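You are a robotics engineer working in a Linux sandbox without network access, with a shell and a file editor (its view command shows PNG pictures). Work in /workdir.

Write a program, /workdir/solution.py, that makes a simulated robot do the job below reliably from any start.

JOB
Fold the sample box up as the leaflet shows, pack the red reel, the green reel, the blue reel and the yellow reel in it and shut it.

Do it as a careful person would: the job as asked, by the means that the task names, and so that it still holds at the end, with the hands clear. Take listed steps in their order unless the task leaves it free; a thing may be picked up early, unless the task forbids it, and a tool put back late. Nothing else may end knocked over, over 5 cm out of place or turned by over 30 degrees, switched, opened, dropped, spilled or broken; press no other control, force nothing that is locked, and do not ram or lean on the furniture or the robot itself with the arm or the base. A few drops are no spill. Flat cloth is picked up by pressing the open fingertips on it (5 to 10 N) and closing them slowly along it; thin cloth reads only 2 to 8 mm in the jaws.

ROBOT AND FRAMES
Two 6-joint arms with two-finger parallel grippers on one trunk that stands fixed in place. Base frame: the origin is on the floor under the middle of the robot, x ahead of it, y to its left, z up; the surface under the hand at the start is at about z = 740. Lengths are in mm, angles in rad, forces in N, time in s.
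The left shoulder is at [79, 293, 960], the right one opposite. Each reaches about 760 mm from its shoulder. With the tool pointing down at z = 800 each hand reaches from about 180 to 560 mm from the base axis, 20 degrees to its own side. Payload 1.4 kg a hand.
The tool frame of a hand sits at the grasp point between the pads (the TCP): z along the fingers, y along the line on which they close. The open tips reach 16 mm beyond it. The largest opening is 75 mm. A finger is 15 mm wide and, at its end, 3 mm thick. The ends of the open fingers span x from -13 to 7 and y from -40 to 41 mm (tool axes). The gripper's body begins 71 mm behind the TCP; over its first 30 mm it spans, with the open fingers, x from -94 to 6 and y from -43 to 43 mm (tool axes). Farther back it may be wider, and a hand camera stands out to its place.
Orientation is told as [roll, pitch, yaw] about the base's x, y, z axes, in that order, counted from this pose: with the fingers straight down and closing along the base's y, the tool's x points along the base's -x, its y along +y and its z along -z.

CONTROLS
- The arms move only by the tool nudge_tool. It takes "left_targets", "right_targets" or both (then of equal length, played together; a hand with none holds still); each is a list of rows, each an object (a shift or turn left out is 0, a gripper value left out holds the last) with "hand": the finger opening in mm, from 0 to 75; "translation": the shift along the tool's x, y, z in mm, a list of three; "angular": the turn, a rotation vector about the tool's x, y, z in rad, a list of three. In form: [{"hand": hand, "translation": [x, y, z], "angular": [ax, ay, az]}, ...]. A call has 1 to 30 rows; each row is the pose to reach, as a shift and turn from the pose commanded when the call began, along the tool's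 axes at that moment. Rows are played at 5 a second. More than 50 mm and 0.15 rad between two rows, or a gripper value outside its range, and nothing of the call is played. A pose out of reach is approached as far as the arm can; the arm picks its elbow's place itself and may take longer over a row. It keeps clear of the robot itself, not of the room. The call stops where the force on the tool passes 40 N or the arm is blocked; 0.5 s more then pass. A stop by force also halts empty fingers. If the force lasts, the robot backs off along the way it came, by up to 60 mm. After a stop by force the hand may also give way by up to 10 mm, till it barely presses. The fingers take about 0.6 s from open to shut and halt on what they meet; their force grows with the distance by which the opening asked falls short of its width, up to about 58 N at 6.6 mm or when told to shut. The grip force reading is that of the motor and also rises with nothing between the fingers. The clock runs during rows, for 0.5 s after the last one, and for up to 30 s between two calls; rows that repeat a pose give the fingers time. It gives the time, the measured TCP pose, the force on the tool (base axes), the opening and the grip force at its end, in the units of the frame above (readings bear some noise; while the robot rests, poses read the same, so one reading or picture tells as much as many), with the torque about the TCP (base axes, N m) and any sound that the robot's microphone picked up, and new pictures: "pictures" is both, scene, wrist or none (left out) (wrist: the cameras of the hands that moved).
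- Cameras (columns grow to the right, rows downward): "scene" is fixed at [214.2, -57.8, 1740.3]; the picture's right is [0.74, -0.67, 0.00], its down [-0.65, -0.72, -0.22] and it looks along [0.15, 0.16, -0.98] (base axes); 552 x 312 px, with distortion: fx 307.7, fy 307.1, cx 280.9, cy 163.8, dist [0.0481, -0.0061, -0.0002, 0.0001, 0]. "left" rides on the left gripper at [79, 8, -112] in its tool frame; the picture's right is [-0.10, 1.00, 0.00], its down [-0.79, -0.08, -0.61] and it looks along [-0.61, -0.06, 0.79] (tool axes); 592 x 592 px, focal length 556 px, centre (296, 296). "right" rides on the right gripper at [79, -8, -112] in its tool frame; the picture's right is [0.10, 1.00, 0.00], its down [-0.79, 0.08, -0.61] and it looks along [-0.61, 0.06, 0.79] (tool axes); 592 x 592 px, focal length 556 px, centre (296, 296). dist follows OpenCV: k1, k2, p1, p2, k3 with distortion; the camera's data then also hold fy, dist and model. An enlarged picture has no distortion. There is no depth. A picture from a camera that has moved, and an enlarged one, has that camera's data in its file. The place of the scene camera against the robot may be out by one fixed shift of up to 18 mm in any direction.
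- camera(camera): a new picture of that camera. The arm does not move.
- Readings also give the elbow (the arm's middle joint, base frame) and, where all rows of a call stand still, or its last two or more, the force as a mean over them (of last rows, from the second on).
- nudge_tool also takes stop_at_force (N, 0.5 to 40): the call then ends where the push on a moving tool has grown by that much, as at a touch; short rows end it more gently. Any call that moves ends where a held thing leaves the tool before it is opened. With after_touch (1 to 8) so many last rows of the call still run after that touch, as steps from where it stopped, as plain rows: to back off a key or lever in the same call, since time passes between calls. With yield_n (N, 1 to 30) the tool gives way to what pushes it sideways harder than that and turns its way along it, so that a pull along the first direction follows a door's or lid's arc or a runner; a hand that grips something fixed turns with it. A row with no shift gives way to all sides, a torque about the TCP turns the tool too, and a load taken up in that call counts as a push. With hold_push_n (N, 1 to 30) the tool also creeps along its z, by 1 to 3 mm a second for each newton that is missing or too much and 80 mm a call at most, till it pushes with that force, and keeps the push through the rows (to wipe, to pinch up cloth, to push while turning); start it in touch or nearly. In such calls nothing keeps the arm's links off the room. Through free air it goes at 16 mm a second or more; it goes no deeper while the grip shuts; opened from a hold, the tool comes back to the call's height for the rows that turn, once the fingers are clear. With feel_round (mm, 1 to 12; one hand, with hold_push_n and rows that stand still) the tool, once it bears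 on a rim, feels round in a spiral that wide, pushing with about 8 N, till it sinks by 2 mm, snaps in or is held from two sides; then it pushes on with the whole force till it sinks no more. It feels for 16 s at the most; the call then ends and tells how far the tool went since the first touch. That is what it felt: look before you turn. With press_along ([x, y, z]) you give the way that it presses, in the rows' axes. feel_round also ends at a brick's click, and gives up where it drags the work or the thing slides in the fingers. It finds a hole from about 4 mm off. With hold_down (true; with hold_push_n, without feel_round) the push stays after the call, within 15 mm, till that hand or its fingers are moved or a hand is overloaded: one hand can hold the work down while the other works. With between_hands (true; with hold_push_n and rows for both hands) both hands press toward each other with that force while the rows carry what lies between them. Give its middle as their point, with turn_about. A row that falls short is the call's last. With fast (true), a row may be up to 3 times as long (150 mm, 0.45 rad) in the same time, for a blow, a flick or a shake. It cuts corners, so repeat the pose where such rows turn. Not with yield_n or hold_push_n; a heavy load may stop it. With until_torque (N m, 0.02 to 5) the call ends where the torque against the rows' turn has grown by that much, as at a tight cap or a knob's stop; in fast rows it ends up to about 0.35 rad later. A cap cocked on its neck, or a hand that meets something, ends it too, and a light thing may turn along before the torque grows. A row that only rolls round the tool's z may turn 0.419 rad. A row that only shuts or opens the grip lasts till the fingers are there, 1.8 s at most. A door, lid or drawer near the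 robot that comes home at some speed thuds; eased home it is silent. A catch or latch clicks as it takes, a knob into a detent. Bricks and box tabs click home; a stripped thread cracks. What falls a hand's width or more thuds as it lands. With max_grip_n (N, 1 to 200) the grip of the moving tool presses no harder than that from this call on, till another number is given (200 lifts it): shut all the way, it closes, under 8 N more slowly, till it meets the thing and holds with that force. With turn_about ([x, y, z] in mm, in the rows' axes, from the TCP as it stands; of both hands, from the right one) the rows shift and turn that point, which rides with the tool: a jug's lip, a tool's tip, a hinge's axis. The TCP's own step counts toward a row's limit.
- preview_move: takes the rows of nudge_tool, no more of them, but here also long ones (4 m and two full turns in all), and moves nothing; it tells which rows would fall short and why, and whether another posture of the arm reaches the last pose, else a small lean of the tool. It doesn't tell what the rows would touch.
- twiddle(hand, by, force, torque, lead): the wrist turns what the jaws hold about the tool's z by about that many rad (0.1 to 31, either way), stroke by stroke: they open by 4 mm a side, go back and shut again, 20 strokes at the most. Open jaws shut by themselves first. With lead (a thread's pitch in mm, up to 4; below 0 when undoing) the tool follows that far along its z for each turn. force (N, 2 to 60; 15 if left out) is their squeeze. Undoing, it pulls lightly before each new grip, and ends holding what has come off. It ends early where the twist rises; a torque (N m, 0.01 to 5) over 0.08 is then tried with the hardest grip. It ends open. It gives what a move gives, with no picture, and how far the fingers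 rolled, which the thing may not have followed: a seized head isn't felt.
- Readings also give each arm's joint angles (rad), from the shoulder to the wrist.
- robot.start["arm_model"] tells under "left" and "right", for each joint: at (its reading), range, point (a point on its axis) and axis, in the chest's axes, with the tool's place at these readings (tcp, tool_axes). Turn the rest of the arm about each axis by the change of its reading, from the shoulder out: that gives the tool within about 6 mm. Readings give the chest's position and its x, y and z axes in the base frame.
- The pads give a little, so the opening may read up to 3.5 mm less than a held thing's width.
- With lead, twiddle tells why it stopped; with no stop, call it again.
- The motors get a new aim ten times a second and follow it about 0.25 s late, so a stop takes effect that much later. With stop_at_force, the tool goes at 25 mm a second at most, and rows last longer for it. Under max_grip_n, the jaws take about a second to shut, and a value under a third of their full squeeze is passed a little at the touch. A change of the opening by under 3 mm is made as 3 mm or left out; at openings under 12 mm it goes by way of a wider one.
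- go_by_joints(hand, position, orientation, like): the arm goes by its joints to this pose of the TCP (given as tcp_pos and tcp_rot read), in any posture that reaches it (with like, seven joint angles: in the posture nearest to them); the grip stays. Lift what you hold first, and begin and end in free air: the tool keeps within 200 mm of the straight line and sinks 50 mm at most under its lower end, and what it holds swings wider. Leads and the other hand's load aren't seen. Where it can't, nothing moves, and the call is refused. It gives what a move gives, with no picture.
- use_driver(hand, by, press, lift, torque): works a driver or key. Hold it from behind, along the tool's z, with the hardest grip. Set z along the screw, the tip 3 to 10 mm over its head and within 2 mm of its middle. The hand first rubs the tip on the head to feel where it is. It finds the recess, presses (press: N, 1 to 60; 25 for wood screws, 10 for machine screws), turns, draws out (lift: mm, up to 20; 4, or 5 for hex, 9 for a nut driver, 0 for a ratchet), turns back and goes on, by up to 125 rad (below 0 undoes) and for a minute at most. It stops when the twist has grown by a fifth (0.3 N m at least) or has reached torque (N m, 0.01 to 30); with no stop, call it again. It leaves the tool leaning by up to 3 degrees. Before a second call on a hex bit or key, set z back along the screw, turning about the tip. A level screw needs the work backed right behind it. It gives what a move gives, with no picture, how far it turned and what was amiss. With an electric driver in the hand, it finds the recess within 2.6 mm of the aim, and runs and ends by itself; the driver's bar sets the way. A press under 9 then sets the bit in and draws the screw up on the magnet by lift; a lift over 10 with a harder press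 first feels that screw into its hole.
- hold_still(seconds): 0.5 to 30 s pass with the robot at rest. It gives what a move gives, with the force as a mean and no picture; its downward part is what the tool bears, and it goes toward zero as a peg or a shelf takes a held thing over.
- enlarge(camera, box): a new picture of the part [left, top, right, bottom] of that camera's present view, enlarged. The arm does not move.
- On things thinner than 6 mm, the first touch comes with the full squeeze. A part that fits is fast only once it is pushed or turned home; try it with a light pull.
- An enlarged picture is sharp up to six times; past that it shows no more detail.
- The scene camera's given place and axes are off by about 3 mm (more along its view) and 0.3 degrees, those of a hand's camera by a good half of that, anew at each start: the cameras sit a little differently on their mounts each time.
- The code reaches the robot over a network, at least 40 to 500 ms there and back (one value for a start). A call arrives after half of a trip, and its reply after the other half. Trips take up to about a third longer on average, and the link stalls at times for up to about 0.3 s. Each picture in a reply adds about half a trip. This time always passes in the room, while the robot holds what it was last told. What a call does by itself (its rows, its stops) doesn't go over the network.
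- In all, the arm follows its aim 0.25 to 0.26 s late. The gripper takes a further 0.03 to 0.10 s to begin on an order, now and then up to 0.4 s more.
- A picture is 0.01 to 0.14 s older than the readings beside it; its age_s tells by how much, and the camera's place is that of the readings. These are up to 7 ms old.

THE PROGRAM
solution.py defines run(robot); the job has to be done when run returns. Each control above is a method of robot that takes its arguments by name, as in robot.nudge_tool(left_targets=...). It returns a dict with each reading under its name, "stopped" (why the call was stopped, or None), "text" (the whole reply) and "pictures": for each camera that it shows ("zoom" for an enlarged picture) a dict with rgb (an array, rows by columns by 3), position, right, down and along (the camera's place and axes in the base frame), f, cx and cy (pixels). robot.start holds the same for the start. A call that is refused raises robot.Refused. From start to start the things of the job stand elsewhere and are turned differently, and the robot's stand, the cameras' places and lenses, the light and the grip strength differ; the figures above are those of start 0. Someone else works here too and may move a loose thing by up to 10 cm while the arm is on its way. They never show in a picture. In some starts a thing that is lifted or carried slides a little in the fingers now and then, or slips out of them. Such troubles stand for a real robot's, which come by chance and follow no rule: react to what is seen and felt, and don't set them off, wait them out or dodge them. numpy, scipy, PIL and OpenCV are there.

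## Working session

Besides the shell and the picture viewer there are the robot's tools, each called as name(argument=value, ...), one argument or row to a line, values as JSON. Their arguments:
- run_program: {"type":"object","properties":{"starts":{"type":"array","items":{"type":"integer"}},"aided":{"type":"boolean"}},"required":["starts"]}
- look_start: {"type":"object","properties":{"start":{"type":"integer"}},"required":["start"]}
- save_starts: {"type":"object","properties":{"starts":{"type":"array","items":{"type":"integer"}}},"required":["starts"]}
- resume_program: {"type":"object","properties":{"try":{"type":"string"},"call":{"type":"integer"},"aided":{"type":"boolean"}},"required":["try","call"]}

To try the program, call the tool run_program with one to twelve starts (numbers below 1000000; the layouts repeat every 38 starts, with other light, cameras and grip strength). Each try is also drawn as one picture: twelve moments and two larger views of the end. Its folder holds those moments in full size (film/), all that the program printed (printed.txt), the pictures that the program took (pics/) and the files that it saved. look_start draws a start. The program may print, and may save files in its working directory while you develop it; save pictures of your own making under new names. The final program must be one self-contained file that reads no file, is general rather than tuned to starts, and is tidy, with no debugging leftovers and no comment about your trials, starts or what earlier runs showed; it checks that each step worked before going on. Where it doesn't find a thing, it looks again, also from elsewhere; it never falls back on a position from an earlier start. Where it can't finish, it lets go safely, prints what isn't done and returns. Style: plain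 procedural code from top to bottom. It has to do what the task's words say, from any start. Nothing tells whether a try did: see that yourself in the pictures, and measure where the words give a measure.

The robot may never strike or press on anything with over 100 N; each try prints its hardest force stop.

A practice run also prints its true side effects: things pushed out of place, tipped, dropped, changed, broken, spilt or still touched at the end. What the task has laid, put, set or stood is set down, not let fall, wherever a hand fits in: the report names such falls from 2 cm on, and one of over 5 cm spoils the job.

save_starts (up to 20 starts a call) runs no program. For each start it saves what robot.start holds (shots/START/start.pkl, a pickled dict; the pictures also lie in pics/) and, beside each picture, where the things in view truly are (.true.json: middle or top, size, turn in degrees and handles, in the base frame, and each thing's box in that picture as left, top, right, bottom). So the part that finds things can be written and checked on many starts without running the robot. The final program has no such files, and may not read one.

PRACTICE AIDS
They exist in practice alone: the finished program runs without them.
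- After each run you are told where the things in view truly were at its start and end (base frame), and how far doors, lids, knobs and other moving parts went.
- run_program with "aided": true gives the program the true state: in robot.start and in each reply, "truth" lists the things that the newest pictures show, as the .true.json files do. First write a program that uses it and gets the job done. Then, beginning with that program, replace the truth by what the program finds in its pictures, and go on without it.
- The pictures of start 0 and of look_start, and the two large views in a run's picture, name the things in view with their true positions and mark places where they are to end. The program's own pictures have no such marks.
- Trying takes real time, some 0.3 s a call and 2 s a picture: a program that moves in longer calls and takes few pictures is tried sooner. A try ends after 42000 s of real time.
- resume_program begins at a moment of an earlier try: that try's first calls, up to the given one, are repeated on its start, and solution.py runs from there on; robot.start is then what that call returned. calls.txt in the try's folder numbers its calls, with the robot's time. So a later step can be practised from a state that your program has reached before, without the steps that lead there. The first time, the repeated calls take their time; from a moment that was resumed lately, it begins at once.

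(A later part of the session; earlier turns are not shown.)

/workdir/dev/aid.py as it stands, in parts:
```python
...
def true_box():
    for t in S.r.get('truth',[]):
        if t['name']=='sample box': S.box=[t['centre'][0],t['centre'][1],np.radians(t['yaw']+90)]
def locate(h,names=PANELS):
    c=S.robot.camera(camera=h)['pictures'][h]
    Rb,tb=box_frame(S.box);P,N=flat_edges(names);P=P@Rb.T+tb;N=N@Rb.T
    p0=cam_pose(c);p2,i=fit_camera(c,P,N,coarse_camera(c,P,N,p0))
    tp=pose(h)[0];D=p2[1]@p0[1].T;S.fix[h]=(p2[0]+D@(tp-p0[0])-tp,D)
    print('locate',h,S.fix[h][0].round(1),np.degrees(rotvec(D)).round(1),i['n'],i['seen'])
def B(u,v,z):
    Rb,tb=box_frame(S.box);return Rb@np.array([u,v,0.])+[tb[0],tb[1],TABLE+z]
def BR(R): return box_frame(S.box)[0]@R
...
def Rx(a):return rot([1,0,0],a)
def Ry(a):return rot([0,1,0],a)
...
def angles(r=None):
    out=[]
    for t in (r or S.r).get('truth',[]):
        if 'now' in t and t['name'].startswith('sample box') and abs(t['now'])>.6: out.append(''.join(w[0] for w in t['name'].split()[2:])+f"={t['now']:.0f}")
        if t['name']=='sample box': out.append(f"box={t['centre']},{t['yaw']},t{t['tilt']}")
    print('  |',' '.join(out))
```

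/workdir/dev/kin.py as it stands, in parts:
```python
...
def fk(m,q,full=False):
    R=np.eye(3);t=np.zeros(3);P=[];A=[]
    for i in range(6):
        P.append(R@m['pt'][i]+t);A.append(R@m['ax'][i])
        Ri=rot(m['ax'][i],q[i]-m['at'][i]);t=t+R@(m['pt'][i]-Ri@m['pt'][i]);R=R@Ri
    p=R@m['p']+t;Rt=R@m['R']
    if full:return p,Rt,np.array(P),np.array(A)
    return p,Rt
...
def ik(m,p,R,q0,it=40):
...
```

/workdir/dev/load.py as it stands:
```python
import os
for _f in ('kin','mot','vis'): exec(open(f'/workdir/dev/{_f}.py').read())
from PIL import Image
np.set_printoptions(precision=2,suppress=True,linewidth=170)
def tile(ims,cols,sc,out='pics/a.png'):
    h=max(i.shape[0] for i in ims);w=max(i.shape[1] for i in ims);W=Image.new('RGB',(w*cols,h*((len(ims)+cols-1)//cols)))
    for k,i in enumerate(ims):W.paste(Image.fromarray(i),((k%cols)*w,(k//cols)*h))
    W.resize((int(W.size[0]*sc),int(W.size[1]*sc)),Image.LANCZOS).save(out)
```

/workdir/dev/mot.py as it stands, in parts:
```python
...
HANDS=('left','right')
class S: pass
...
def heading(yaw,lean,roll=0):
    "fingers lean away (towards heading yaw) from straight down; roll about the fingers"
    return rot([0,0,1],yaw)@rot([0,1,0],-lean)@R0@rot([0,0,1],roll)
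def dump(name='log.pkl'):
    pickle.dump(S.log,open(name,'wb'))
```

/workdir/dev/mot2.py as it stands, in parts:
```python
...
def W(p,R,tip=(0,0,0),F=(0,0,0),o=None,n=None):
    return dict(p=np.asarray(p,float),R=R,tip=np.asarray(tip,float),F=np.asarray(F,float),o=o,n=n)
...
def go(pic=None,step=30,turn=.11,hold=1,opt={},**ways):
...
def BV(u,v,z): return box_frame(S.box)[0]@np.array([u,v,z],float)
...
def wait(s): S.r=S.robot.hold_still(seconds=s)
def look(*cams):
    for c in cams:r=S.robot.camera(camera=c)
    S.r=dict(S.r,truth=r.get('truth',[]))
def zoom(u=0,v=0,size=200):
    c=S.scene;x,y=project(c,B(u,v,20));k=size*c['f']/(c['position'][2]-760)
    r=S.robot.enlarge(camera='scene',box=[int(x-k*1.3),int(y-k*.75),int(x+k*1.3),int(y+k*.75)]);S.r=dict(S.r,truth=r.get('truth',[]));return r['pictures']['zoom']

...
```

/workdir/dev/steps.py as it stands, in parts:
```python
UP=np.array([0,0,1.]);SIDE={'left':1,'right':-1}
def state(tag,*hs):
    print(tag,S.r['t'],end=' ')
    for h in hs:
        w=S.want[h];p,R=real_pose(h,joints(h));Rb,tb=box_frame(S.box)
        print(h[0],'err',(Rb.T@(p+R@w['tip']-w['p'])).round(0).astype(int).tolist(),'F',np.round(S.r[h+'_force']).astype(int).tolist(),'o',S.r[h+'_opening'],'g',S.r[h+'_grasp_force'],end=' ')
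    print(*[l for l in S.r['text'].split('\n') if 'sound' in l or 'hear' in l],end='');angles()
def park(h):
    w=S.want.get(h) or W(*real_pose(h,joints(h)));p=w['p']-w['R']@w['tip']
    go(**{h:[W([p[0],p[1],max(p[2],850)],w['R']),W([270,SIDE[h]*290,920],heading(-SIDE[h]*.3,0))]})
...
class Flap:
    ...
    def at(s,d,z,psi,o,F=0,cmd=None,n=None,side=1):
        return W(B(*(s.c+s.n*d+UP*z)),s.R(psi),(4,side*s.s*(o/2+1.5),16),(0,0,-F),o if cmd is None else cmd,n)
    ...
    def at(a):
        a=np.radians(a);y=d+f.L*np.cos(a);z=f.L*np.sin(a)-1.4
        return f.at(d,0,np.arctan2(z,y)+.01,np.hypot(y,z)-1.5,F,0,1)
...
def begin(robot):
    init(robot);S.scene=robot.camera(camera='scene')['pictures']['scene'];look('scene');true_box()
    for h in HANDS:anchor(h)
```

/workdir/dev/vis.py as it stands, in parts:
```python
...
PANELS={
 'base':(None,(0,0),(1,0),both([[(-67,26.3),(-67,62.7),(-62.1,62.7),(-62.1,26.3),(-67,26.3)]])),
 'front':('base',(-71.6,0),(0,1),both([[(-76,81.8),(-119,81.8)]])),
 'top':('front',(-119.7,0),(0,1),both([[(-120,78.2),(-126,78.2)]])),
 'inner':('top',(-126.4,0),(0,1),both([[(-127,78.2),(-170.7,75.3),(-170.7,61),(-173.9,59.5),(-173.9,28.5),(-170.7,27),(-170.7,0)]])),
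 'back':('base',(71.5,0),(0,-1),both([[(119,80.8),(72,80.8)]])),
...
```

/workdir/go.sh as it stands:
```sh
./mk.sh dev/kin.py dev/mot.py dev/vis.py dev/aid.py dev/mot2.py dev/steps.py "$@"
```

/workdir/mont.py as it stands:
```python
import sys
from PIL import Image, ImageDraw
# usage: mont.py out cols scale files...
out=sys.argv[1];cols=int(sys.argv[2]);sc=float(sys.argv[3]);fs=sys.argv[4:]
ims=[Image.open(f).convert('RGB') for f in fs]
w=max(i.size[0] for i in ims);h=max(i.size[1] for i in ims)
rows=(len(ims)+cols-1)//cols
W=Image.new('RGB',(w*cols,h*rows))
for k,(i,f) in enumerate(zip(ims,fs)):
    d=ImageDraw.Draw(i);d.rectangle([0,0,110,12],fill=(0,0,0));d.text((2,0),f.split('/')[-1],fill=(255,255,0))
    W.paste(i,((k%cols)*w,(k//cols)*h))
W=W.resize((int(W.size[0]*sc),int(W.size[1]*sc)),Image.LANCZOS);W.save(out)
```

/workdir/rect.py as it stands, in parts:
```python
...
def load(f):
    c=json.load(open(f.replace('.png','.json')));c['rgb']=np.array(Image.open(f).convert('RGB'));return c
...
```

resume_program(
  try="028_start18",
  call=2,
  aided=true,
)

```text
start 18: the program ran to its end; ended at 28 s after 28 calls; force stops 0; side effects: sample box is still touched; picture: runs/030_start18/film.png
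truly, at the start (base frame, mm): sample box middle [363.0, 3.0, 741.0], turned -93.0 degrees; reel middle [473.0, 238.0, 754.0], turned 73.0 degrees; sample box inside top [364.0, 3.0, 743.0], turned -93.0 degrees; reel middle [388.0, 265.0, 754.0], turned 73.0 degrees; reel middle [500.0, -299.0, 754.0], turned 54.0 degrees; reel middle [426.0, -247.0, 754.0], turned 54.0 degrees; sample box left front ear middle [272.0, 114.0, 741.0], turned to -0.0 degrees (shut 90.0, open 0.0); sample box right side middle [356.0, -103.0, 741.0], turned to -0.0 degrees (shut 90.0, open 0.0); sample box left side middle [369.0, 108.0, 741.0], turned to -0.0 degrees (shut 90.0, open 0.0); sample box right front ear middle [259.0, -97.0, 741.0], turned to -0.0 degrees (shut 90.0, open 0.0); sample box front wall middle [267.0, 8.0, 741.0], turned to -0.0 degrees (shut 90.0, open 0.0); sample box wall top middle [240.0, 10.0, 741.0], turned to -0.0 degrees (shut 90.0, open 0.0); sample box inner wall middle [213.0, 12.0, 741.0], turned to 0.0 degrees (shut 90.0, open 0.0); sample box right back ear middle [451.0, -108.0, 741.0], turned to 0.0 degrees (shut 90.0, open 0.0); sample box left back ear middle [464.0, 102.0, 741.0], turned to 0.0 degrees (shut 90.0, open 0.0); sample box back wall middle [458.0, -3.0, 741.0], turned to -0.0 degrees (shut 90.0, open 0.0)
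truly, at the end (base frame, mm): sample box middle [366.0, -2.0, 741.0], turned -93.0 degrees; reel middle [473.0, 238.0, 754.0], turned 73.0 degrees; sample box inside top [368.0, -2.0, 743.0], turned -93.0 degrees; reel middle [388.0, 265.0, 754.0], turned 73.0 degrees; reel middle [500.0, -299.0, 754.0], turned 54.0 degrees; reel middle [426.0, -247.0, 754.0], turned 54.0 degrees; sample box left side middle [373.0, 103.0, 742.0], turned to 0.0 degrees (shut 90.0, open 0.0); sample box right side middle [360.0, -108.0, 742.0], turned to 0.1 degrees (shut 90.0, open 0.0); sample box front wall middle [271.0, 4.0, 742.0], turned to 0.0 degrees (shut 90.0, open 0.0); sample box left front ear middle [275.0, 109.0, 742.0], turned to 0.0 degrees (shut 90.0, open 0.0); sample box back wall middle [462.0, -8.0, 741.0], turned to 0.0 degrees (shut 90.0, open 0.0); sample box left back ear middle [468.0, 97.0, 742.0], turned to 0.0 degrees (shut 90.0, open 0.0); sample box right front ear middle [263.0, -102.0, 742.0], turned to 0.0 degrees (shut 90.0, open 0.0); sample box wall top middle [243.0, 5.0, 742.0], turned to -0.0 degrees (shut 90.0, open 0.0); sample box right back ear middle [455.0, -113.0, 742.0], turned to 0.0 degrees (shut 90.0, open 0.0); sample box inner wall middle [216.0, 7.0, 742.0], turned to -0.0 degrees (shut 90.0, open 0.0)
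truly, parts that move: sample box left front ear turns from 90 (shut) to 0 (open) degrees: -0 at the start, -0 to -0 on the way, 0 at the end; sample box right side turns from 90 (shut) to 0 (open) degrees: -0 at the start, -0 to 5.5 on the way, 0.1 at the end; sample box left side turns from 90 (shut) to 0 (open) degrees: -0 at the start, -0 to -0 on the way, 0 at the end; sample box right front ear turns from 90 (shut) to 0 (open) degrees: -0 at the start, -0 to -0 on the way, 0 at the end; sample box front wall turns from 90 (shut) to 0 (open) degrees: -0 at the start, -0 to -0 on the way, 0 at the end; sample box wall top turns from 90 (shut) to 0 (open) degrees: -0 at the start, -0 to -0 on the way, -0 at the end; sample box inner wall turns from 90 (shut) to 0 (open) degrees: 0 at the start, 0 to 0 on the way, -0 at the end; sample box right back ear turns from 90 (shut) to 0 (open) degrees: 0 at the start, 0 to 0 on the way, 0 at the end
locate right [ 4.6 -1.2 -1.7] [-0.4  0.8  0.9] 181 192
locate left [ 5.1  3.4 18.2] [ 1.7 -2.3 -1.7] 64 64
hold 14.3 l err [-3, 2, 9] F [-4, 5, 30] o 75.1 g 0.2   | box=[366.0, -2.0, 741.0],-93.0,t0
down 16.1 r err [-2, -2, -1] F [-2, -1, 7] o 74.8 g 0.0   | box=[366.0, -2.0, 741.0],-93.0,t0
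edge 18.4 r err [-2, 0, -1] F [-3, -6, 1] o 75.1 g 0.2   | box=[366.0, -2.0, 741.0],-93.0,t0
arc 19.6 r err [-1, -1, -2] F [-1, -5, -4] o 75.1 g 0.3   | box=[366.0, -2.0, 741.0],-93.0,t0 rs=2
arc 20.9 r err [-2, -1, -3] F [0, -5, -5] o 75.1 g 0.6   | box=[366.0, -2.0, 741.0],-93.0,t0 rs=6
arc 22.3 r err [4, 19, 0] F [2, 1, -4] o 75.1 g 0.0   | box=[366.0, -2.0, 741.0],-93.0,t0
arc 23.6 r err [9, 23, 3] F [1, 0, -1] o 75.1 g 0.2   | box=[366.0, -2.0, 741.0],-93.0,t0
arc 25.0 r err [5, 19, -2] F [0, -1, -2] o 75.1 g 0.0   | box=[366.0, -2.0, 741.0],-93.0,t0
arc 26.3 r err [4, 17, 0] F [-2, -2, -1] o 75.1 g 0.0   | box=[366.0, -2.0, 741.0],-93.0,t0
up 28.1 r err [3, -7, 7] F [0, -9, 4] o 74.5 g 0.0   | box=[366.0, -2.0, 741.0],-93.0,t0
```

```bash
cd /workdir; cat dev/t8.py; python3 - <<'E'
import json,glob
for s in range(20):
    out=[]
    seen=set()
    for f in glob.glob(f'shots/{s}/pics/*.true.json'):
        d=json.load(open(f))
        for t in d:
            if t['name'] not in seen and (not t['name'].startswith('sample box ') and t['name']!='reel' and 'goal' not in t['name']):
                seen.add(t['name']);out.append((t['name'][:12],t.get('centre'),t.get('yaw')))
    print(s,sorted(out))
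E
```

```text
exec(open('/workdir/dev/load.py').read())
import json,glob
im=Image.new('RGB',(1500,1200),'white');from PIL import ImageDraw
d=ImageDraw.Draw(im)
for s in range(20):
    T={}
    for f in glob.glob(f'shots/{s}/pics/*.true.json'):
        j=json.load(open(f))
        for t in (j if isinstance(j,list) else j['things']): T[t['name']+(str(t['centre']) if t['name']=='reel' else '')]=t
    b=T['sample box'];ox,oy=(s%5)*300+150,(s//5)*300+270
    P=lambda p:(ox-p[1]*.27,oy-p[0]*.27)
    Rb,tb=box_frame([*b['centre'][:2],np.radians(b['yaw']+90)])
    for p in flat_edges()[0]@Rb.T+tb:d.point(P(p),fill='brown')
    for n,t in T.items():
        if 'tray' in n:
            R=rot([0,0,1],np.radians(t['yaw']));d.polygon([P(np.array(t['centre'])+R@[a*80,c*100,0]) for a,c in((1,1),(1,-1),(-1,-1),(-1,1))],outline='gray')
        if n.startswith('reel'):x,y=P(t['centre']);d.ellipse([x-7,y-7,x+7,y+7],outline='blue')
    for y in(300,-300):x,yy=P((60,y));d.ellipse([x-4,yy-4,x+4,yy+4],fill='black');d.arc([x-130,yy-130,x+130,yy+130],180,360,fill='green')
    d.line([P((0,0)),P((800,0))],fill=(220,220,220));d.text((ox-140,oy-260),f"{s}: {b['centre'][:2]} {b['yaw']+90}",fill='black')
im.save('pics/a.png')Traceback (most recent call last):
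  File "<stdin>", line 8, in <module>
TypeError: string indices must be integers, not 'str'
```

```bash
cd /workdir; python3 mont.py pics/a.png 3 1.0 shots/7/pics/000_scene.png shots/3/pics/000_scene.png shots/5/pics/000_scene.png shots/11/pics/000_scene.png shots/14/pics/000_scene.png shots/18/pics/000_scene.png
```

```text
(no output)
```

View /workdir/pics/a.png

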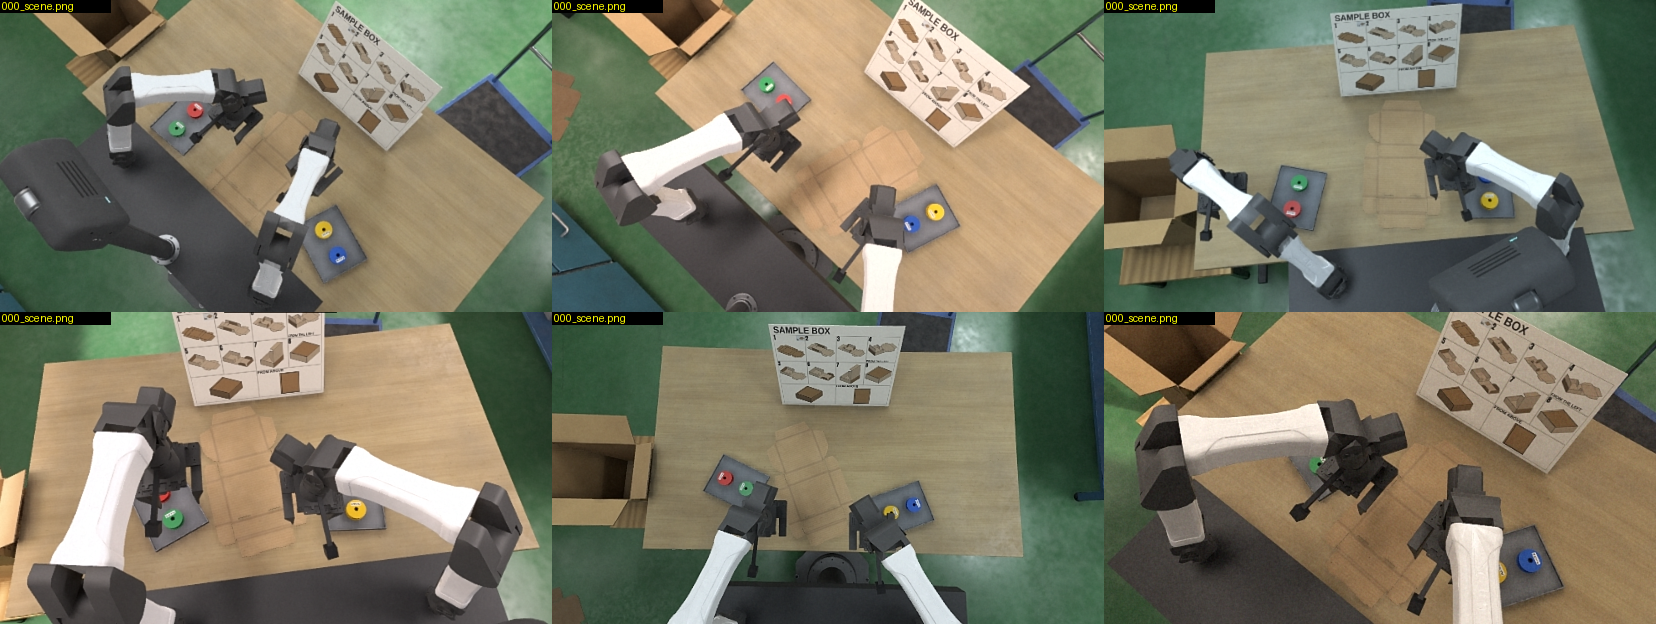

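```bash
cd /workdir; cat > dev/e12.py <<'E'
def holder(h,u,v,F=20,lean=.55,yaw=1.4,o=75):
    R=BR(heading(-SIDE[h]*yaw,lean))
    go(**{h:W(B(u,v,70),R,(4,0,16),o=o)})
    go(**{h:[W(B(u,v,12),R,(4,0,16)),W(B(u,v,0),R,(4,0,16))]},step=10)
    go(**{h:W(B(u,v,0),R,(4,0,16),(0,0,-F))})
    state('hold',h)
def pad(f,d,z,psi,F=(0,0),n=None,o=70):
    return W(B(*(f.c+f.n*d+UP*(z-CARD))),f.R(psi),(4,-f.s*o/2,16),BV(*(f.n*F[0]+UP*F[1])),o,n)
def run(robot):
    begin(robot);park('left')
    h='right';f=Flap(h,(0,-81.5),(0,1),46.6,0,.15);L=f.L;psi=-.1;P=9
    f.go(pad(f,-L-8,75,psi));locate(h)
    f.go(pad(f,-L-8,30,psi))
    holder('left',0,45,25)
    f.go([pad(f,-L-8,8,psi),pad(f,-L-8,0,psi),pad(f,-L-8,0,psi,(0,-3))],step=8);state('down',h)
    f.go([pad(f,-L,0,psi,(1.5,-3),2),pad(f,-L,0,psi,(5,-3),3)]);state('edge',h)
    f.go([pad(f,-L,0,psi,(P,-3),3)]);state('edge',h)
    for a in (8,16,30,45,60):
        p=P*min(1,(75-a)/55);a=np.radians(a);f.go(pad(f,-L*np.cos(a),L*np.sin(a),psi,(p*np.cos(a)+np.sin(a),-p*np.sin(a)+np.cos(a)),2),hold=0);look('scene');state('arc',h)
    f.go(pad(f,0,35,psi,(2.5,0),4));look('scene');state('up',h)
    zoom();dump()
E
sh go.sh dev/e12.py
```

```text
(no output)
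```

resume_program(
  try="028_start18",
  call=2,
  aided=true,
)

```text
start 18: the program ran to its end; ended at 28 s after 27 calls; force stops 0; side effects: sample box is still touched; picture: runs/031_start18/film.png
truly, at the start (base frame, mm): sample box middle [363.0, 3.0, 741.0], turned -93.0 degrees; reel middle [473.0, 238.0, 754.0], turned 73.0 degrees; sample box inside top [364.0, 3.0, 743.0], turned -93.0 degrees; reel middle [388.0, 265.0, 754.0], turned 73.0 degrees; reel middle [500.0, -299.0, 754.0], turned 54.0 degrees; reel middle [426.0, -247.0, 754.0], turned 54.0 degrees; sample box left front ear middle [272.0, 114.0, 741.0], turned to -0.0 degrees (shut 90.0, open 0.0); sample box right side middle [356.0, -103.0, 741.0], turned to -0.0 degrees (shut 90.0, open 0.0); sample box left side middle [369.0, 108.0, 741.0], turned to -0.0 degrees (shut 90.0, open 0.0); sample box right front ear middle [259.0, -97.0, 741.0], turned to -0.0 degrees (shut 90.0, open 0.0); sample box front wall middle [267.0, 8.0, 741.0], turned to -0.0 degrees (shut 90.0, open 0.0); sample box wall top middle [240.0, 10.0, 741.0], turned to -0.0 degrees (shut 90.0, open 0.0); sample box inner wall middle [213.0, 12.0, 741.0], turned to 0.0 degrees (shut 90.0, open 0.0); sample box right back ear middle [451.0, -108.0, 741.0], turned to 0.0 degrees (shut 90.0, open 0.0); sample box left back ear middle [464.0, 102.0, 741.0], turned to 0.0 degrees (shut 90.0, open 0.0); sample box back wall middle [458.0, -3.0, 741.0], turned to -0.0 degrees (shut 90.0, open 0.0)
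truly, at the end (base frame, mm): sample box middle [363.0, 3.0, 741.0], turned -93.0 degrees; reel middle [473.0, 238.0, 754.0], turned 73.0 degrees; sample box inside top [364.0, 3.0, 743.0], turned -93.0 degrees; reel middle [388.0, 265.0, 754.0], turned 73.0 degrees; reel middle [500.0, -299.0, 754.0], turned 54.0 degrees; reel middle [426.0, -247.0, 754.0], turned 54.0 degrees; sample box left side middle [369.0, 108.0, 742.0], turned to 0.0 degrees (shut 90.0, open 0.0); sample box right side middle [356.0, -103.0, 742.0], turned to 0.1 degrees (shut 90.0, open 0.0); sample box front wall middle [267.0, 8.0, 742.0], turned to 0.0 degrees (shut 90.0, open 0.0); sample box back wall middle [458.0, -3.0, 741.0], turned to 0.0 degrees (shut 90.0, open 0.0); sample box left front ear middle [271.0, 114.0, 742.0], turned to 0.0 degrees (shut 90.0, open 0.0); sample box left back ear middle [464.0, 102.0, 742.0], turned to 0.0 degrees (shut 90.0, open 0.0); sample box right back ear middle [451.0, -108.0, 742.0], turned to 0.0 degrees (shut 90.0, open 0.0); sample box right front ear middle [259.0, -97.0, 742.0], turned to 0.0 degrees (shut 90.0, open 0.0); sample box wall top middle [240.0, 10.0, 742.0], turned to -0.0 degrees (shut 90.0, open 0.0); sample box inner wall middle [213.0, 11.0, 742.0], turned to -0.0 degrees (shut 90.0, open 0.0)
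truly, parts that move: sample box left front ear turns from 90 (shut) to 0 (open) degrees: -0 at the start, -0 to -0 on the way, 0 at the end; sample box right side turns from 90 (shut) to 0 (open) degrees: -0 at the start, -0 to 9.7 on the way, 0.1 at the end; sample box left side turns from 90 (shut) to 0 (open) degrees: -0 at the start, -0 to -0 on the way, 0 at the end; sample box right front ear turns from 90 (shut) to 0 (open) degrees: -0 at the start, -0 to -0 on the way, 0 at the end; sample box front wall turns from 90 (shut) to 0 (open) degrees: -0 at the start, -0 to -0 on the way, 0 at the end; sample box wall top turns from 90 (shut) to 0 (open) degrees: -0 at the start, -0 to -0 on the way, -0 at the end; sample box inner wall turns from 90 (shut) to 0 (open) degrees: 0 at the start, 0 to 0 on the way, -0 at the end; sample box right back ear turns from 90 (shut) to 0 (open) degrees: 0 at the start, 0 to 0 on the way, 0 at the end
locate right [ 4.7 -1.6 -1.4] [-0.1  0.8  0.9] 175 188
hold 15.2 l err [-8, 7, -6] F [1, 0, 25] o 74.8 g 0.1   | box=[363.0, 3.0, 741.0],-93.0,t0
down 17.1 r err [-2, -2, -1] F [-1, -1, 7] o 69.1 g 0.1   | box=[363.0, 3.0, 741.0],-93.0,t0
edge 18.9 r err [-1, 3, 0] F [-4, -7, 4] o 69.4 g 2.0   | box=[363.0, 3.0, 741.0],-93.0,t0
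edge 20.3 r err [-1, 5, 0] F [-1, -9, 4] o 69.7 g 4.2   | box=[363.0, 3.0, 741.0],-93.0,t0
arc 21.3 r err [0, 5, -3] F [-1, -8, -5] o 69.7 g 3.9   | box=[363.0, 3.0, 741.0],-93.0,t0 rs=3
arc 22.4 r err [-1, 4, -4] F [-3, -10, -4] o 69.7 g 4.2   | box=[363.0, 3.0, 741.0],-93.0,t0 rs=10
arc 23.7 r err [7, 31, -1] F [2, 0, -2] o 69.1 g 0.0   | box=[363.0, 3.0, 741.0],-93.0,t0
arc 24.8 r err [5, 24, 0] F [-1, -2, -2] o 69.1 g 0.0   | box=[363.0, 3.0, 741.0],-93.0,t0
arc 26.0 r err [2, 13, 0] F [-1, -2, -1] o 69.1 g 0.0   | box=[363.0, 3.0, 741.0],-93.0,t0
up 27.8 r err [5, 4, 4] F [-2, -9, 3] o 68.6 g 0.1   | box=[363.0, 3.0, 741.0],-93.0,t0
```

```bash
cd /workdir; cat > dev/e13.py <<'E'
def holder(h,u,v,F=20,lean=.55,yaw=1.4,o=75):
    R=BR(heading(-SIDE[h]*yaw,lean))
    go(**{h:W(B(u,v,70),R,(4,0,16),o=o)})
    go(**{h:[W(B(u,v,12),R,(4,0,16)),W(B(u,v,0),R,(4,0,16))]},step=10)
    go(**{h:W(B(u,v,0),R,(4,0,16),(0,0,-F))})
    state('hold',h)
def unhold(h):
    w=S.want[h];go(**{h:[W(w['p'],w['R'],w['tip']),W(w['p']+UP*70,w['R'],w['tip'])]})
def pad(f,d,z,psi,F=(0,0),n=None,o=70):
    return W(B(*(f.c+f.n*d+UP*(z-CARD))),f.R(psi),(4,-f.s*(o/2 if o else -3),16),BV(*(f.n*F[0]+UP*F[1])),o,n)
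def run(robot):
    begin(robot);park('left')
    for h,o,p0,k in(('right',0,-.1,.7),('left',70,-.05,.66)):
        s=SIDE[h];other='left' if h=='right' else 'right'
        f=Flap(h,(0,s*81.5),(0,-s),46.6,0,.2);L=f.L;P=8
        if h=='left':unhold('left');park('right');look('scene');true_box()
        f.go(pad(f,-L-8,75,p0));locate(h)
        f.go(pad(f,-L-8,30,p0,o=o))
        holder(other,0,-s*60,25,.65)
        f.go([pad(f,-L-8,8,p0,o=o),pad(f,-L-8,0,p0,o=o),pad(f,-L-8,0,p0,(0,-6),o=o)],step=8);state('down',h)
        f.go([pad(f,-L,0,p0,(2,-6),2,o),pad(f,-L,0,p0,(P+2,-6),4,o)]);state('edge',h)
        for a in (8,16,24,32,45):
            p=P*min(1,(75-a)/55);a=np.radians(a);f.go(pad(f,-L*np.cos(a),L*np.sin(a),min(p0+k*a,.3),(p*np.cos(a)+np.sin(a),-p*np.sin(a)+np.cos(a)),2,o),hold=0);look('scene');state('arc',h)
        f.go(pad(f,-L-10,45,0,o=o))
    dump()
E
sh go.sh dev/e13.py
```

```text
(no output)
```

resume_program(
  try="028_start18",
  call=2,
  aided=true,
)

```text
start 18: the program ran to its end; ended at 56 s after 46 calls; force stops 0; side effects: sample box is still touched; picture: runs/032_start18/film.png
truly, at the start (base frame, mm): sample box middle [363.0, 3.0, 741.0], turned -93.0 degrees; reel middle [473.0, 238.0, 754.0], turned 73.0 degrees; sample box inside top [364.0, 3.0, 743.0], turned -93.0 degrees; reel middle [388.0, 265.0, 754.0], turned 73.0 degrees; reel middle [500.0, -299.0, 754.0], turned 54.0 degrees; reel middle [426.0, -247.0, 754.0], turned 54.0 degrees; sample box left front ear middle [272.0, 114.0, 741.0], turned to -0.0 degrees (shut 90.0, open 0.0); sample box right side middle [356.0, -103.0, 741.0], turned to -0.0 degrees (shut 90.0, open 0.0); sample box left side middle [369.0, 108.0, 741.0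], turned to -0.0 degrees (shut 90.0, open 0.0); sample box right front ear middle [259.0, -97.0, 741.0], turned to -0.0 degrees (shut 90.0, open 0.0); sample box front wall middle [267.0, 8.0, 741.0], turned to -0.0 degrees (shut 90.0, open 0.0); sample box wall top middle [240.0, 10.0, 741.0], turned to -0.0 degrees (shut 90.0, open 0.0); sample box inner wall middle [213.0, 12.0, 741.0], turned to 0.0 degrees (shut 90.0, open 0.0); sample box right back ear middle [451.0, -108.0, 741.0], turned to 0.0 degrees (shut 90.0, open 0.0); sample box left back ear middle [464.0, 102.0, 741.0], turned to 0.0 degrees (shut 90.0, open 0.0); sample box back wall middle [458.0, -3.0, 741.0], turned to -0.0 degrees (shut 90.0, open 0.0)
truly, at the end (base frame, mm): sample box middle [364.0, 3.0, 741.0], turned -94.0 degrees; reel middle [473.0, 238.0, 754.0], turned 73.0 degrees; sample box inside top [365.0, 3.0, 743.0], turned -94.0 degrees; reel middle [388.0, 265.0, 754.0], turned 73.0 degrees; reel middle [500.0, -299.0, 754.0], turned 54.0 degrees; reel middle [426.0, -247.0, 754.0], turned 54.0 degrees; sample box right side middle [357.0, -102.0, 742.0], turned to 0.1 degrees (shut 90.0, open 0.0); sample box left side middle [370.0, 109.0, 742.0], turned to 0.1 degrees (shut 90.0, open 0.0); sample box right front ear middle [260.0, -96.0, 742.0], turned to 0.0 degrees (shut 90.0, open 0.0); sample box right back ear middle [452.0, -108.0, 742.0], turned to 0.0 degrees (shut 90.0, open 0.0); sample box left front ear middle [273.0, 115.0, 742.0], turned to 0.0 degrees (shut 90.0, open 0.0); sample box left back ear middle [465.0, 103.0, 742.0], turned to 0.0 degrees (shut 90.0, open 0.0); sample box front wall middle [268.0, 9.0, 742.0], turned to 0.0 degrees (shut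 90.0, open 0.0); sample box back wall middle [459.0, -2.0, 742.0], turned to 0.0 degrees (shut 90.0, open 0.0); sample box wall top middle [241.0, 11.0, 742.0], turned to -0.0 degrees (shut 90.0, open 0.0); sample box inner wall middle [214.0, 13.0, 742.0], turned to -0.0 degrees (shut 90.0, open 0.0)
truly, parts that move: sample box left front ear turns from 90 (shut) to 0 (open) degrees: -0 at the start, -0 to -0 on the way, 0 at the end; sample box right side turns from 90 (shut) to 0 (open) degrees: -0 at the start, -0 to 14.1 on the way, 0.1 at the end; sample box left side turns from 90 (shut) to 0 (open) degrees: -0 at the start, -0 to 12.8 on the way, 0.1 at the end; sample box right front ear turns from 90 (shut) to 0 (open) degrees: -0 at the start, -0 to -0 on the way, 0 at the end; sample box front wall turns from 90 (shut) to 0 (open) degrees: -0 at the start, -0 to -0 on the way, 0 at the end; sample box wall top turns from 90 (shut) to 0 (open) degrees: -0 at the start, -0 to -0 on the way, -0 at the end; sample box inner wall turns from 90 (shut) to 0 (open) degrees: 0 at the start, 0 to 0 on the way, -0 at the end; sample box right back ear turns from 90 (shut) to 0 (open) degrees: 0 at the start, 0 to 0 on the way, 0 at the end
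locate right [ 4.4 -0.7 -1.7] [-0.6  0.8  0.9] 176 185
hold 16.0 l err [-9, 8, -7] F [2, 1, 26] o 74.5 g 0.0   | box=[363.0, 2.0, 741.0],-93.0,t0
down 17.8 r err [-5, -4, -2] F [-1, -1, 9] o 0.0 g 45.6   | box=[363.0, 2.0, 741.0],-93.0,t0
edge 19.9 r err [-3, 6, -1] F [-5, -11, 5] o 0.0 g 45.5   | box=[363.0, 2.0, 741.0],-93.0,t0
arc 20.9 r err [-2, 5, 1] F [-7, -12, 2] o 0.0 g 45.1   | box=[363.0, 2.0, 741.0],-93.0,t0 rs=7
arc 22.0 r err [-3, 4, -4] F [-4, -11, 0] o 0.0 g 45.2   | box=[363.0, 2.0, 741.0],-93.0,t0 rs=11
arc 23.2 r err [-3, 3, -7] F [-4, -11, -2] o 0.0 g 45.1   | box=[363.0, 2.0, 742.0],-93.0,t0 rs=14
arc 24.4 r err [9, 35, 0] F [-3, -3, 2] o 0.0 g 45.1   | box=[363.0, 2.0, 741.0],-93.0,t0
arc 25.5 r err [6, 27, -4] F [-2, -3, 1] o 0.0 g 45.1   | box=[363.0, 2.0, 741.0],-93.0,t0
locate left [ 0.2 -6.6  0.1] [-1.8 -2.1 -1.4] 214 223
hold 44.5 r err [-12, -4, -6] F [2, 0, 26] o 74.5 g 0.2   | box=[364.0, 4.0, 741.0],-93.0,t0
down 46.3 l err [-3, 1, -2] F [1, -3, 9] o 71.8 g 0.0   | box=[364.0, 4.0, 741.0],-93.0,t0
edge 48.3 l err [-4, -7, -1] F [-4, 12, 6] o 72.6 g 4.6   | box=[364.0, 4.0, 741.0],-93.0,t0
arc 49.4 l err [-4, -5, -2] F [-5, 11, 0] o 72.6 g 3.6   | box=[364.0, 4.0, 741.0],-93.0,t0 ls=7
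arc 50.5 l err [-4, -4, -2] F [-4, 12, 2] o 72.1 g 1.2   | box=[364.0, 3.0, 741.0],-94.0,t0 ls=13
arc 51.7 l err [10, -45, -8] F [-6, 6, 1] o 72.1 g 0.0   | box=[364.0, 3.0, 741.0],-94.0,t0
arc 52.9 l err [11, -40, -10] F [2, -1, 0] o 72.1 g 0.1   | box=[364.0, 3.0, 741.0],-94.0,t0
arc 54.0 l err [5, -26, -10] F [-4, 4, 1] o 72.1 g 0.0   | box=[364.0, 3.0, 741.0],-94.0,t0
```

```bash
cd /workdir; cat >> dev/steps.py <<'E'
def other(h):return 'left' if h=='right' else 'right'
def holder(h,u,v,F=15,lean=.55,yaw=1.4,o=75,z=70):
    R=BR(heading(-SIDE[h]*yaw,lean))
    go(**{h:[W(B(u,v,z),R,(4,0,16),o=o),W(B(u,v,12),R,(4,0,16))]})
    go(**{h:[W(B(u,v,0),R,(4,0,16),n=2),W(B(u,v,0),R,(4,0,16),n=1),W(B(u,v,0),R,(4,0,16),(0,0,-F))]})
    state('hold',h)
def unhold(h,z=80):
    w=S.want[h];go(**{h:[W(w['p'],w['R'],w['tip']),W(w['p']+UP*z,w['R'],w['tip'])]})
def nose(f,a,psi=-.7,F=0,away=0,s=14,n=None):
    a=np.radians(a);N=np.array([np.sin(a),np.cos(a)]);T=np.array([-np.cos(a),np.sin(a)]);b=max(a,-psi*0+np.radians(68))
    d,z=T*f.L-N*(1.4+away)-s*np.array([-np.cos(b),np.sin(b)])
    return W(B(*(f.c+f.n*d+UP*(max(z+1.4,4)-CARD))),f.R(psi),(4,f.s*3,16),BV(*(f.n*N[0]+UP*N[1]))*F,0,n)
E
cat > dev/e14.py <<'E'
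def run(robot):
    begin(robot);h='right'
    f=Flap(h,(0,-81.5),(0,1),46.6,0,.1)
    f.go(f.at(-f.L+20,85,0,74,side=0));locate(h,[n for n in PANELS if n[1:4] not in('ide','ear')])
    w=nose(f,21);w['p']=w['p']-BV(*f.n)*14
    f.go([dict(w,p=w['p']+UP*40),dict(w,p=w['p']+UP*6)])
    holder('left',0,45)
    f.go([w,nose(f,21,n=2)]);state('edge',h)
    f.go([nose(f,a,F=2.5) for a in range(25,61,7)]);look('scene');state('60',h)
    def upto(a0,a1,F=3):f.go([nose(f,a,-.6,F=F) for a in np.linspace(a0,a1,6)]);look('scene');state('max',h)
    def back(a0):f.go([nose(f,a,-.6) for a in np.linspace(a0,55,6)]);look('scene');state('rest',h)
    upto(60,130);back(130)
    upto(60,130);wait(30);look('scene');angles();back(130)
    for i in range(4):f.go([nose(f,a,-.6,F=3) for a in [70,90,110,130,130,110,90,70]])
    back(70)
    upto(60,130);f.go(nose(f,145,-.6,F=10));look('scene');state('145',h);back(140)
    upto(60,130);f.go(nose(f,152,-.6,F=17));look('scene');state('152',h);back(140)
    f.go(dict(nose(f,55,-.3),p=B(0,-120,90)));zoom()
    dump()
E
sh go.sh dev/e14.py
```

```text
(no output)
```

resume_program(
  try="025_start18",
  call=38,
  aided=true,
)

```text
start 18: the program ran to its end; ended at 156 s after 42 calls; force stops 0; side effects: sample box is still touched; picture: runs/033_start18/film.png
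truly, at the start (base frame, mm): sample box middle [363.0, 3.0, 741.0], turned -93.0 degrees; reel middle [473.0, 238.0, 754.0], turned 73.0 degrees; sample box inside top [364.0, 3.0, 743.0], turned -93.0 degrees; reel middle [388.0, 265.0, 754.0], turned 73.0 degrees; reel middle [500.0, -299.0, 754.0], turned 54.0 degrees; reel middle [426.0, -247.0, 754.0], turned 54.0 degrees; sample box left front ear middle [272.0, 114.0, 741.0], turned to -0.0 degrees (shut 90.0, open 0.0); sample box right side middle [356.0, -103.0, 741.0], turned to -0.0 degrees (shut 90.0, open 0.0); sample box left side middle [369.0, 108.0, 741.0], turned to -0.0 degrees (shut 90.0, open 0.0); sample box right front ear middle [259.0, -97.0, 741.0], turned to -0.0 degrees (shut 90.0, open 0.0); sample box front wall middle [267.0, 8.0, 741.0], turned to -0.0 degrees (shut 90.0, open 0.0); sample box wall top middle [240.0, 10.0, 741.0], turned to -0.0 degrees (shut 90.0, open 0.0); sample box inner wall middle [213.0, 12.0, 741.0], turned to 0.0 degrees (shut 90.0, open 0.0); sample box right back ear middle [451.0, -108.0, 741.0], turned to 0.0 degrees (shut 90.0, open 0.0); sample box left back ear middle [464.0, 102.0, 741.0], turned to 0.0 degrees (shut 90.0, open 0.0); sample box back wall middle [458.0, -3.0, 741.0], turned to -0.0 degrees (shut 90.0, open 0.0)
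truly, at the end (base frame, mm): sample box middle [367.0, 16.0, 741.0], turned -97.0 degrees; reel middle [473.0, 238.0, 754.0], turned 73.0 degrees; sample box inside top [369.0, 15.0, 743.0], turned -97.0 degrees; reel middle [388.0, 265.0, 754.0], turned 73.0 degrees; reel middle [500.0, -299.0, 754.0], turned 54.0 degrees; reel middle [426.0, -247.0, 754.0], turned 54.0 degrees; sample box left side middle [379.0, 109.0, 762.0], turned to 59.4 degrees (shut 90.0, open 0.0); sample box right side middle [356.0, -71.0, 765.0], turned to 77.0 degrees (shut 90.0, open 0.0); sample box left front ear middle [282.0, 121.0, 762.0], turned to 0.0 degrees (shut 90.0, open 0.0); sample box front wall middle [272.0, 28.0, 742.0], turned to 0.1 degrees (shut 90.0, open 0.0); sample box left back ear middle [473.0, 96.0, 762.0], turned to 0.0 degrees (shut 90.0, open 0.0); sample box back wall middle [462.0, 3.0, 742.0], turned to 0.0 degrees (shut 90.0, open 0.0); sample box right front ear middle [259.0, -61.0, 764.0], turned to -6.1 degrees (shut 90.0, open 0.0); sample box wall top middle [245.0, 31.0, 742.0], turned to -0.0 degrees (shut 90.0, open 0.0); sample box right back ear middle [450.0, -85.0, 764.0], turned to -6.0 degrees (shut 90.0, open 0.0); sample box inner wall middle [218.0, 35.0, 742.0], turned to -0.0 degrees (shut 90.0, open 0.0)
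truly, parts that move: sample box left front ear turns from 90 (shut) to 0 (open) degrees: -0 at the start, -0 to -0 on the way, 0 at the end; sample box right side turns from 90 (shut) to 0 (open) degrees: -0 at the start, -0 to 143.6 on the way, 77 at the end; sample box left side turns from 90 (shut) to 0 (open) degrees: -0 at the start, -0 to 59.5 on the way, 59.4 at the end; sample box right front ear turns from 90 (shut) to 0 (open) degrees: -0 at the start, -18.7 to -0 on the way, -6.1 at the end; sample box front wall turns from 90 (shut) to 0 (open) degrees: -0 at the start, -0 to 0.1 on the way, 0.1 at the end; sample box wall top turns from 90 (shut) to 0 (open) degrees: -0 at the start, -0 to -0 on the way, -0 at the end; sample box inner wall turns from 90 (shut) to 0 (open) degrees: 0 at the start, 0 to 0 on the way, -0 at the end; sample box right back ear turns from 90 (shut) to 0 (open) degrees: 0 at the start, -18.7 to 0 on the way, -6 at the end
locate right [ 6.3 -4.7 -0.2] [0.7 1.4 0.5] 103 107
hold 87.7 l err [-5, 3, -1] F [2, 1, 19] o 74.8 g 0.0   | box=[368.0, 15.0, 741.0],-97.0,t0 rs=21 ls=59
edge 89.1 r err [1, 0, 0] F [-3, -1, 2] o 0.0 g 44.9   | box=[368.0, 15.0, 741.0],-97.0,t0 rs=21 ls=59
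60 91.1 r err [3, -4, -1] F [-1, -5, -3] o 0.0 g 45.1   | box=[368.0, 15.0, 741.0],-97.0,t0 rs=51 ls=59
max 93.5 r err [0, -21, -13] F [0, -9, 2] o 0.0 g 45.3   | box=[368.0, 15.0, 741.0],-97.0,t0 rs=74 ls=59
rest 95.7 r err [-5, -3, -4] F [-1, 1, 2] o 0.0 g 45.2   | box=[367.0, 15.0, 741.0],-98.0,t0 rs=50 ls=59
max 97.8 r err [-3, -20, -13] F [-2, -10, 5] o 0.0 g 45.5   | box=[367.0, 15.0, 741.0],-98.0,t0 rs=80 ls=59
  | box=[367.0, 16.0, 741.0],-97.0,t0 rs=80 ls=59
rest 130.7 r err [-6, -2, -4] F [0, 1, 4] o 0.0 g 45.2   | box=[367.0, 15.0, 741.0],-97.0,t0 rs=50 ls=59
rest 142.7 r err [-3, -1, -2] F [-1, 0, 1] o 0.0 g 44.9   | box=[367.0, 15.0, 741.0],-97.0,t0 rs=55 ls=59
max 144.9 r err [0, -9, -5] F [-4, -7, 4] o 0.0 g 45.4   | box=[367.0, 15.0, 741.0],-97.0,t0 rs=112 ls=59
145 146.0 r err [-1, -8, -4] F [-4, -10, 10] o 0.0 g 45.4   | box=[367.0, 16.0, 741.0],-97.0,t0 rs=136 ls=59 rfe=-3 rbe=-3
rest 148.3 r err [0, 0, 0] F [1, 1, 2] o 0.0 g 45.2   | box=[367.0, 16.0, 741.0],-97.0,t0 rs=70 ls=59 rfe=-1 rbe=-1
max 150.4 r err [1, -2, -1] F [-3, -5, 4] o 0.0 g 45.5   | box=[367.0, 16.0, 741.0],-97.0,t0 rs=124 ls=59 rfe=-1 rbe=-1
152 151.9 r err [0, -3, 0] F [-5, -11, 18] o 0.0 g 45.4   | box=[367.0, 16.0, 741.0],-97.0,t0 rs=144 ls=59 rfe=-19 rbe=-19
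rest 154.2 r err [-1, 1, 0] F [0, 2, 3] o 0.0 g 45.8   | box=[367.0, 16.0, 741.0],-97.0,t0 rs=77 ls=59 rfe=-6 rbe=-6
```

```bash
cd /workdir; cat > dev/e15.py <<'E'
def run(robot):
    begin(robot);rng=np.random.default_rng(int(S.box[0]));out=[]
    for h in HANDS:
        park(other(h));s=SIDE[h];n=0
        while n<22:
            u,v,z=rng.uniform(-60,170),rng.uniform(-90,110)*s,rng.uniform(55,130)
            yaw=-s*rng.uniform(-1,2.6);lx,ly=rng.uniform(-.15,.5),rng.uniform(-.3,.7)*s
            R=Ry(-lx)@Rx(-ly)@heading(yaw,0);p=B(u,v,z);tcp=p-R@[0,0,16]
            cam=tcp+R@[95,0,-125];fin=tcp+R@[-95,0,-85]
            if min(cam[0],fin[0],p[0])<230 or min(cam[2],fin[2])<815 or max(cam[0],fin[0])>S.box[0]+270:continue
            q,e,mg=ik(S.m[h],tcp,R,S.q[h],100)
            if e>1 or mg.min()<.08:continue
            q0=S.q[h];ws=[]
            k=int(np.abs(q-q0).max()/.25)+2
            for t in np.linspace(0,1,k+1)[1:]:
                pp,RR=fk(S.m[h],q0+(q-q0)*t);ws.append(W(pp+UP*50*np.sin(np.pi*t),RR,o=75))
            go(pic='wrist',hold=2,**{h:ws});n+=1
            out.append(dict(h=h,r=S.r,cmd=S.cmd[h],lag=S.lag[h].copy(),qw=S.q[h].copy()))
    park('right');look('scene');z=zoom(50,0,260)
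    pickle.dump(dict(start=robot.start,box=S.box,data=out,zoom=z),open('cal.pkl','wb'))
E
sh go.sh dev/e15.py
```

```text
(no output)
```

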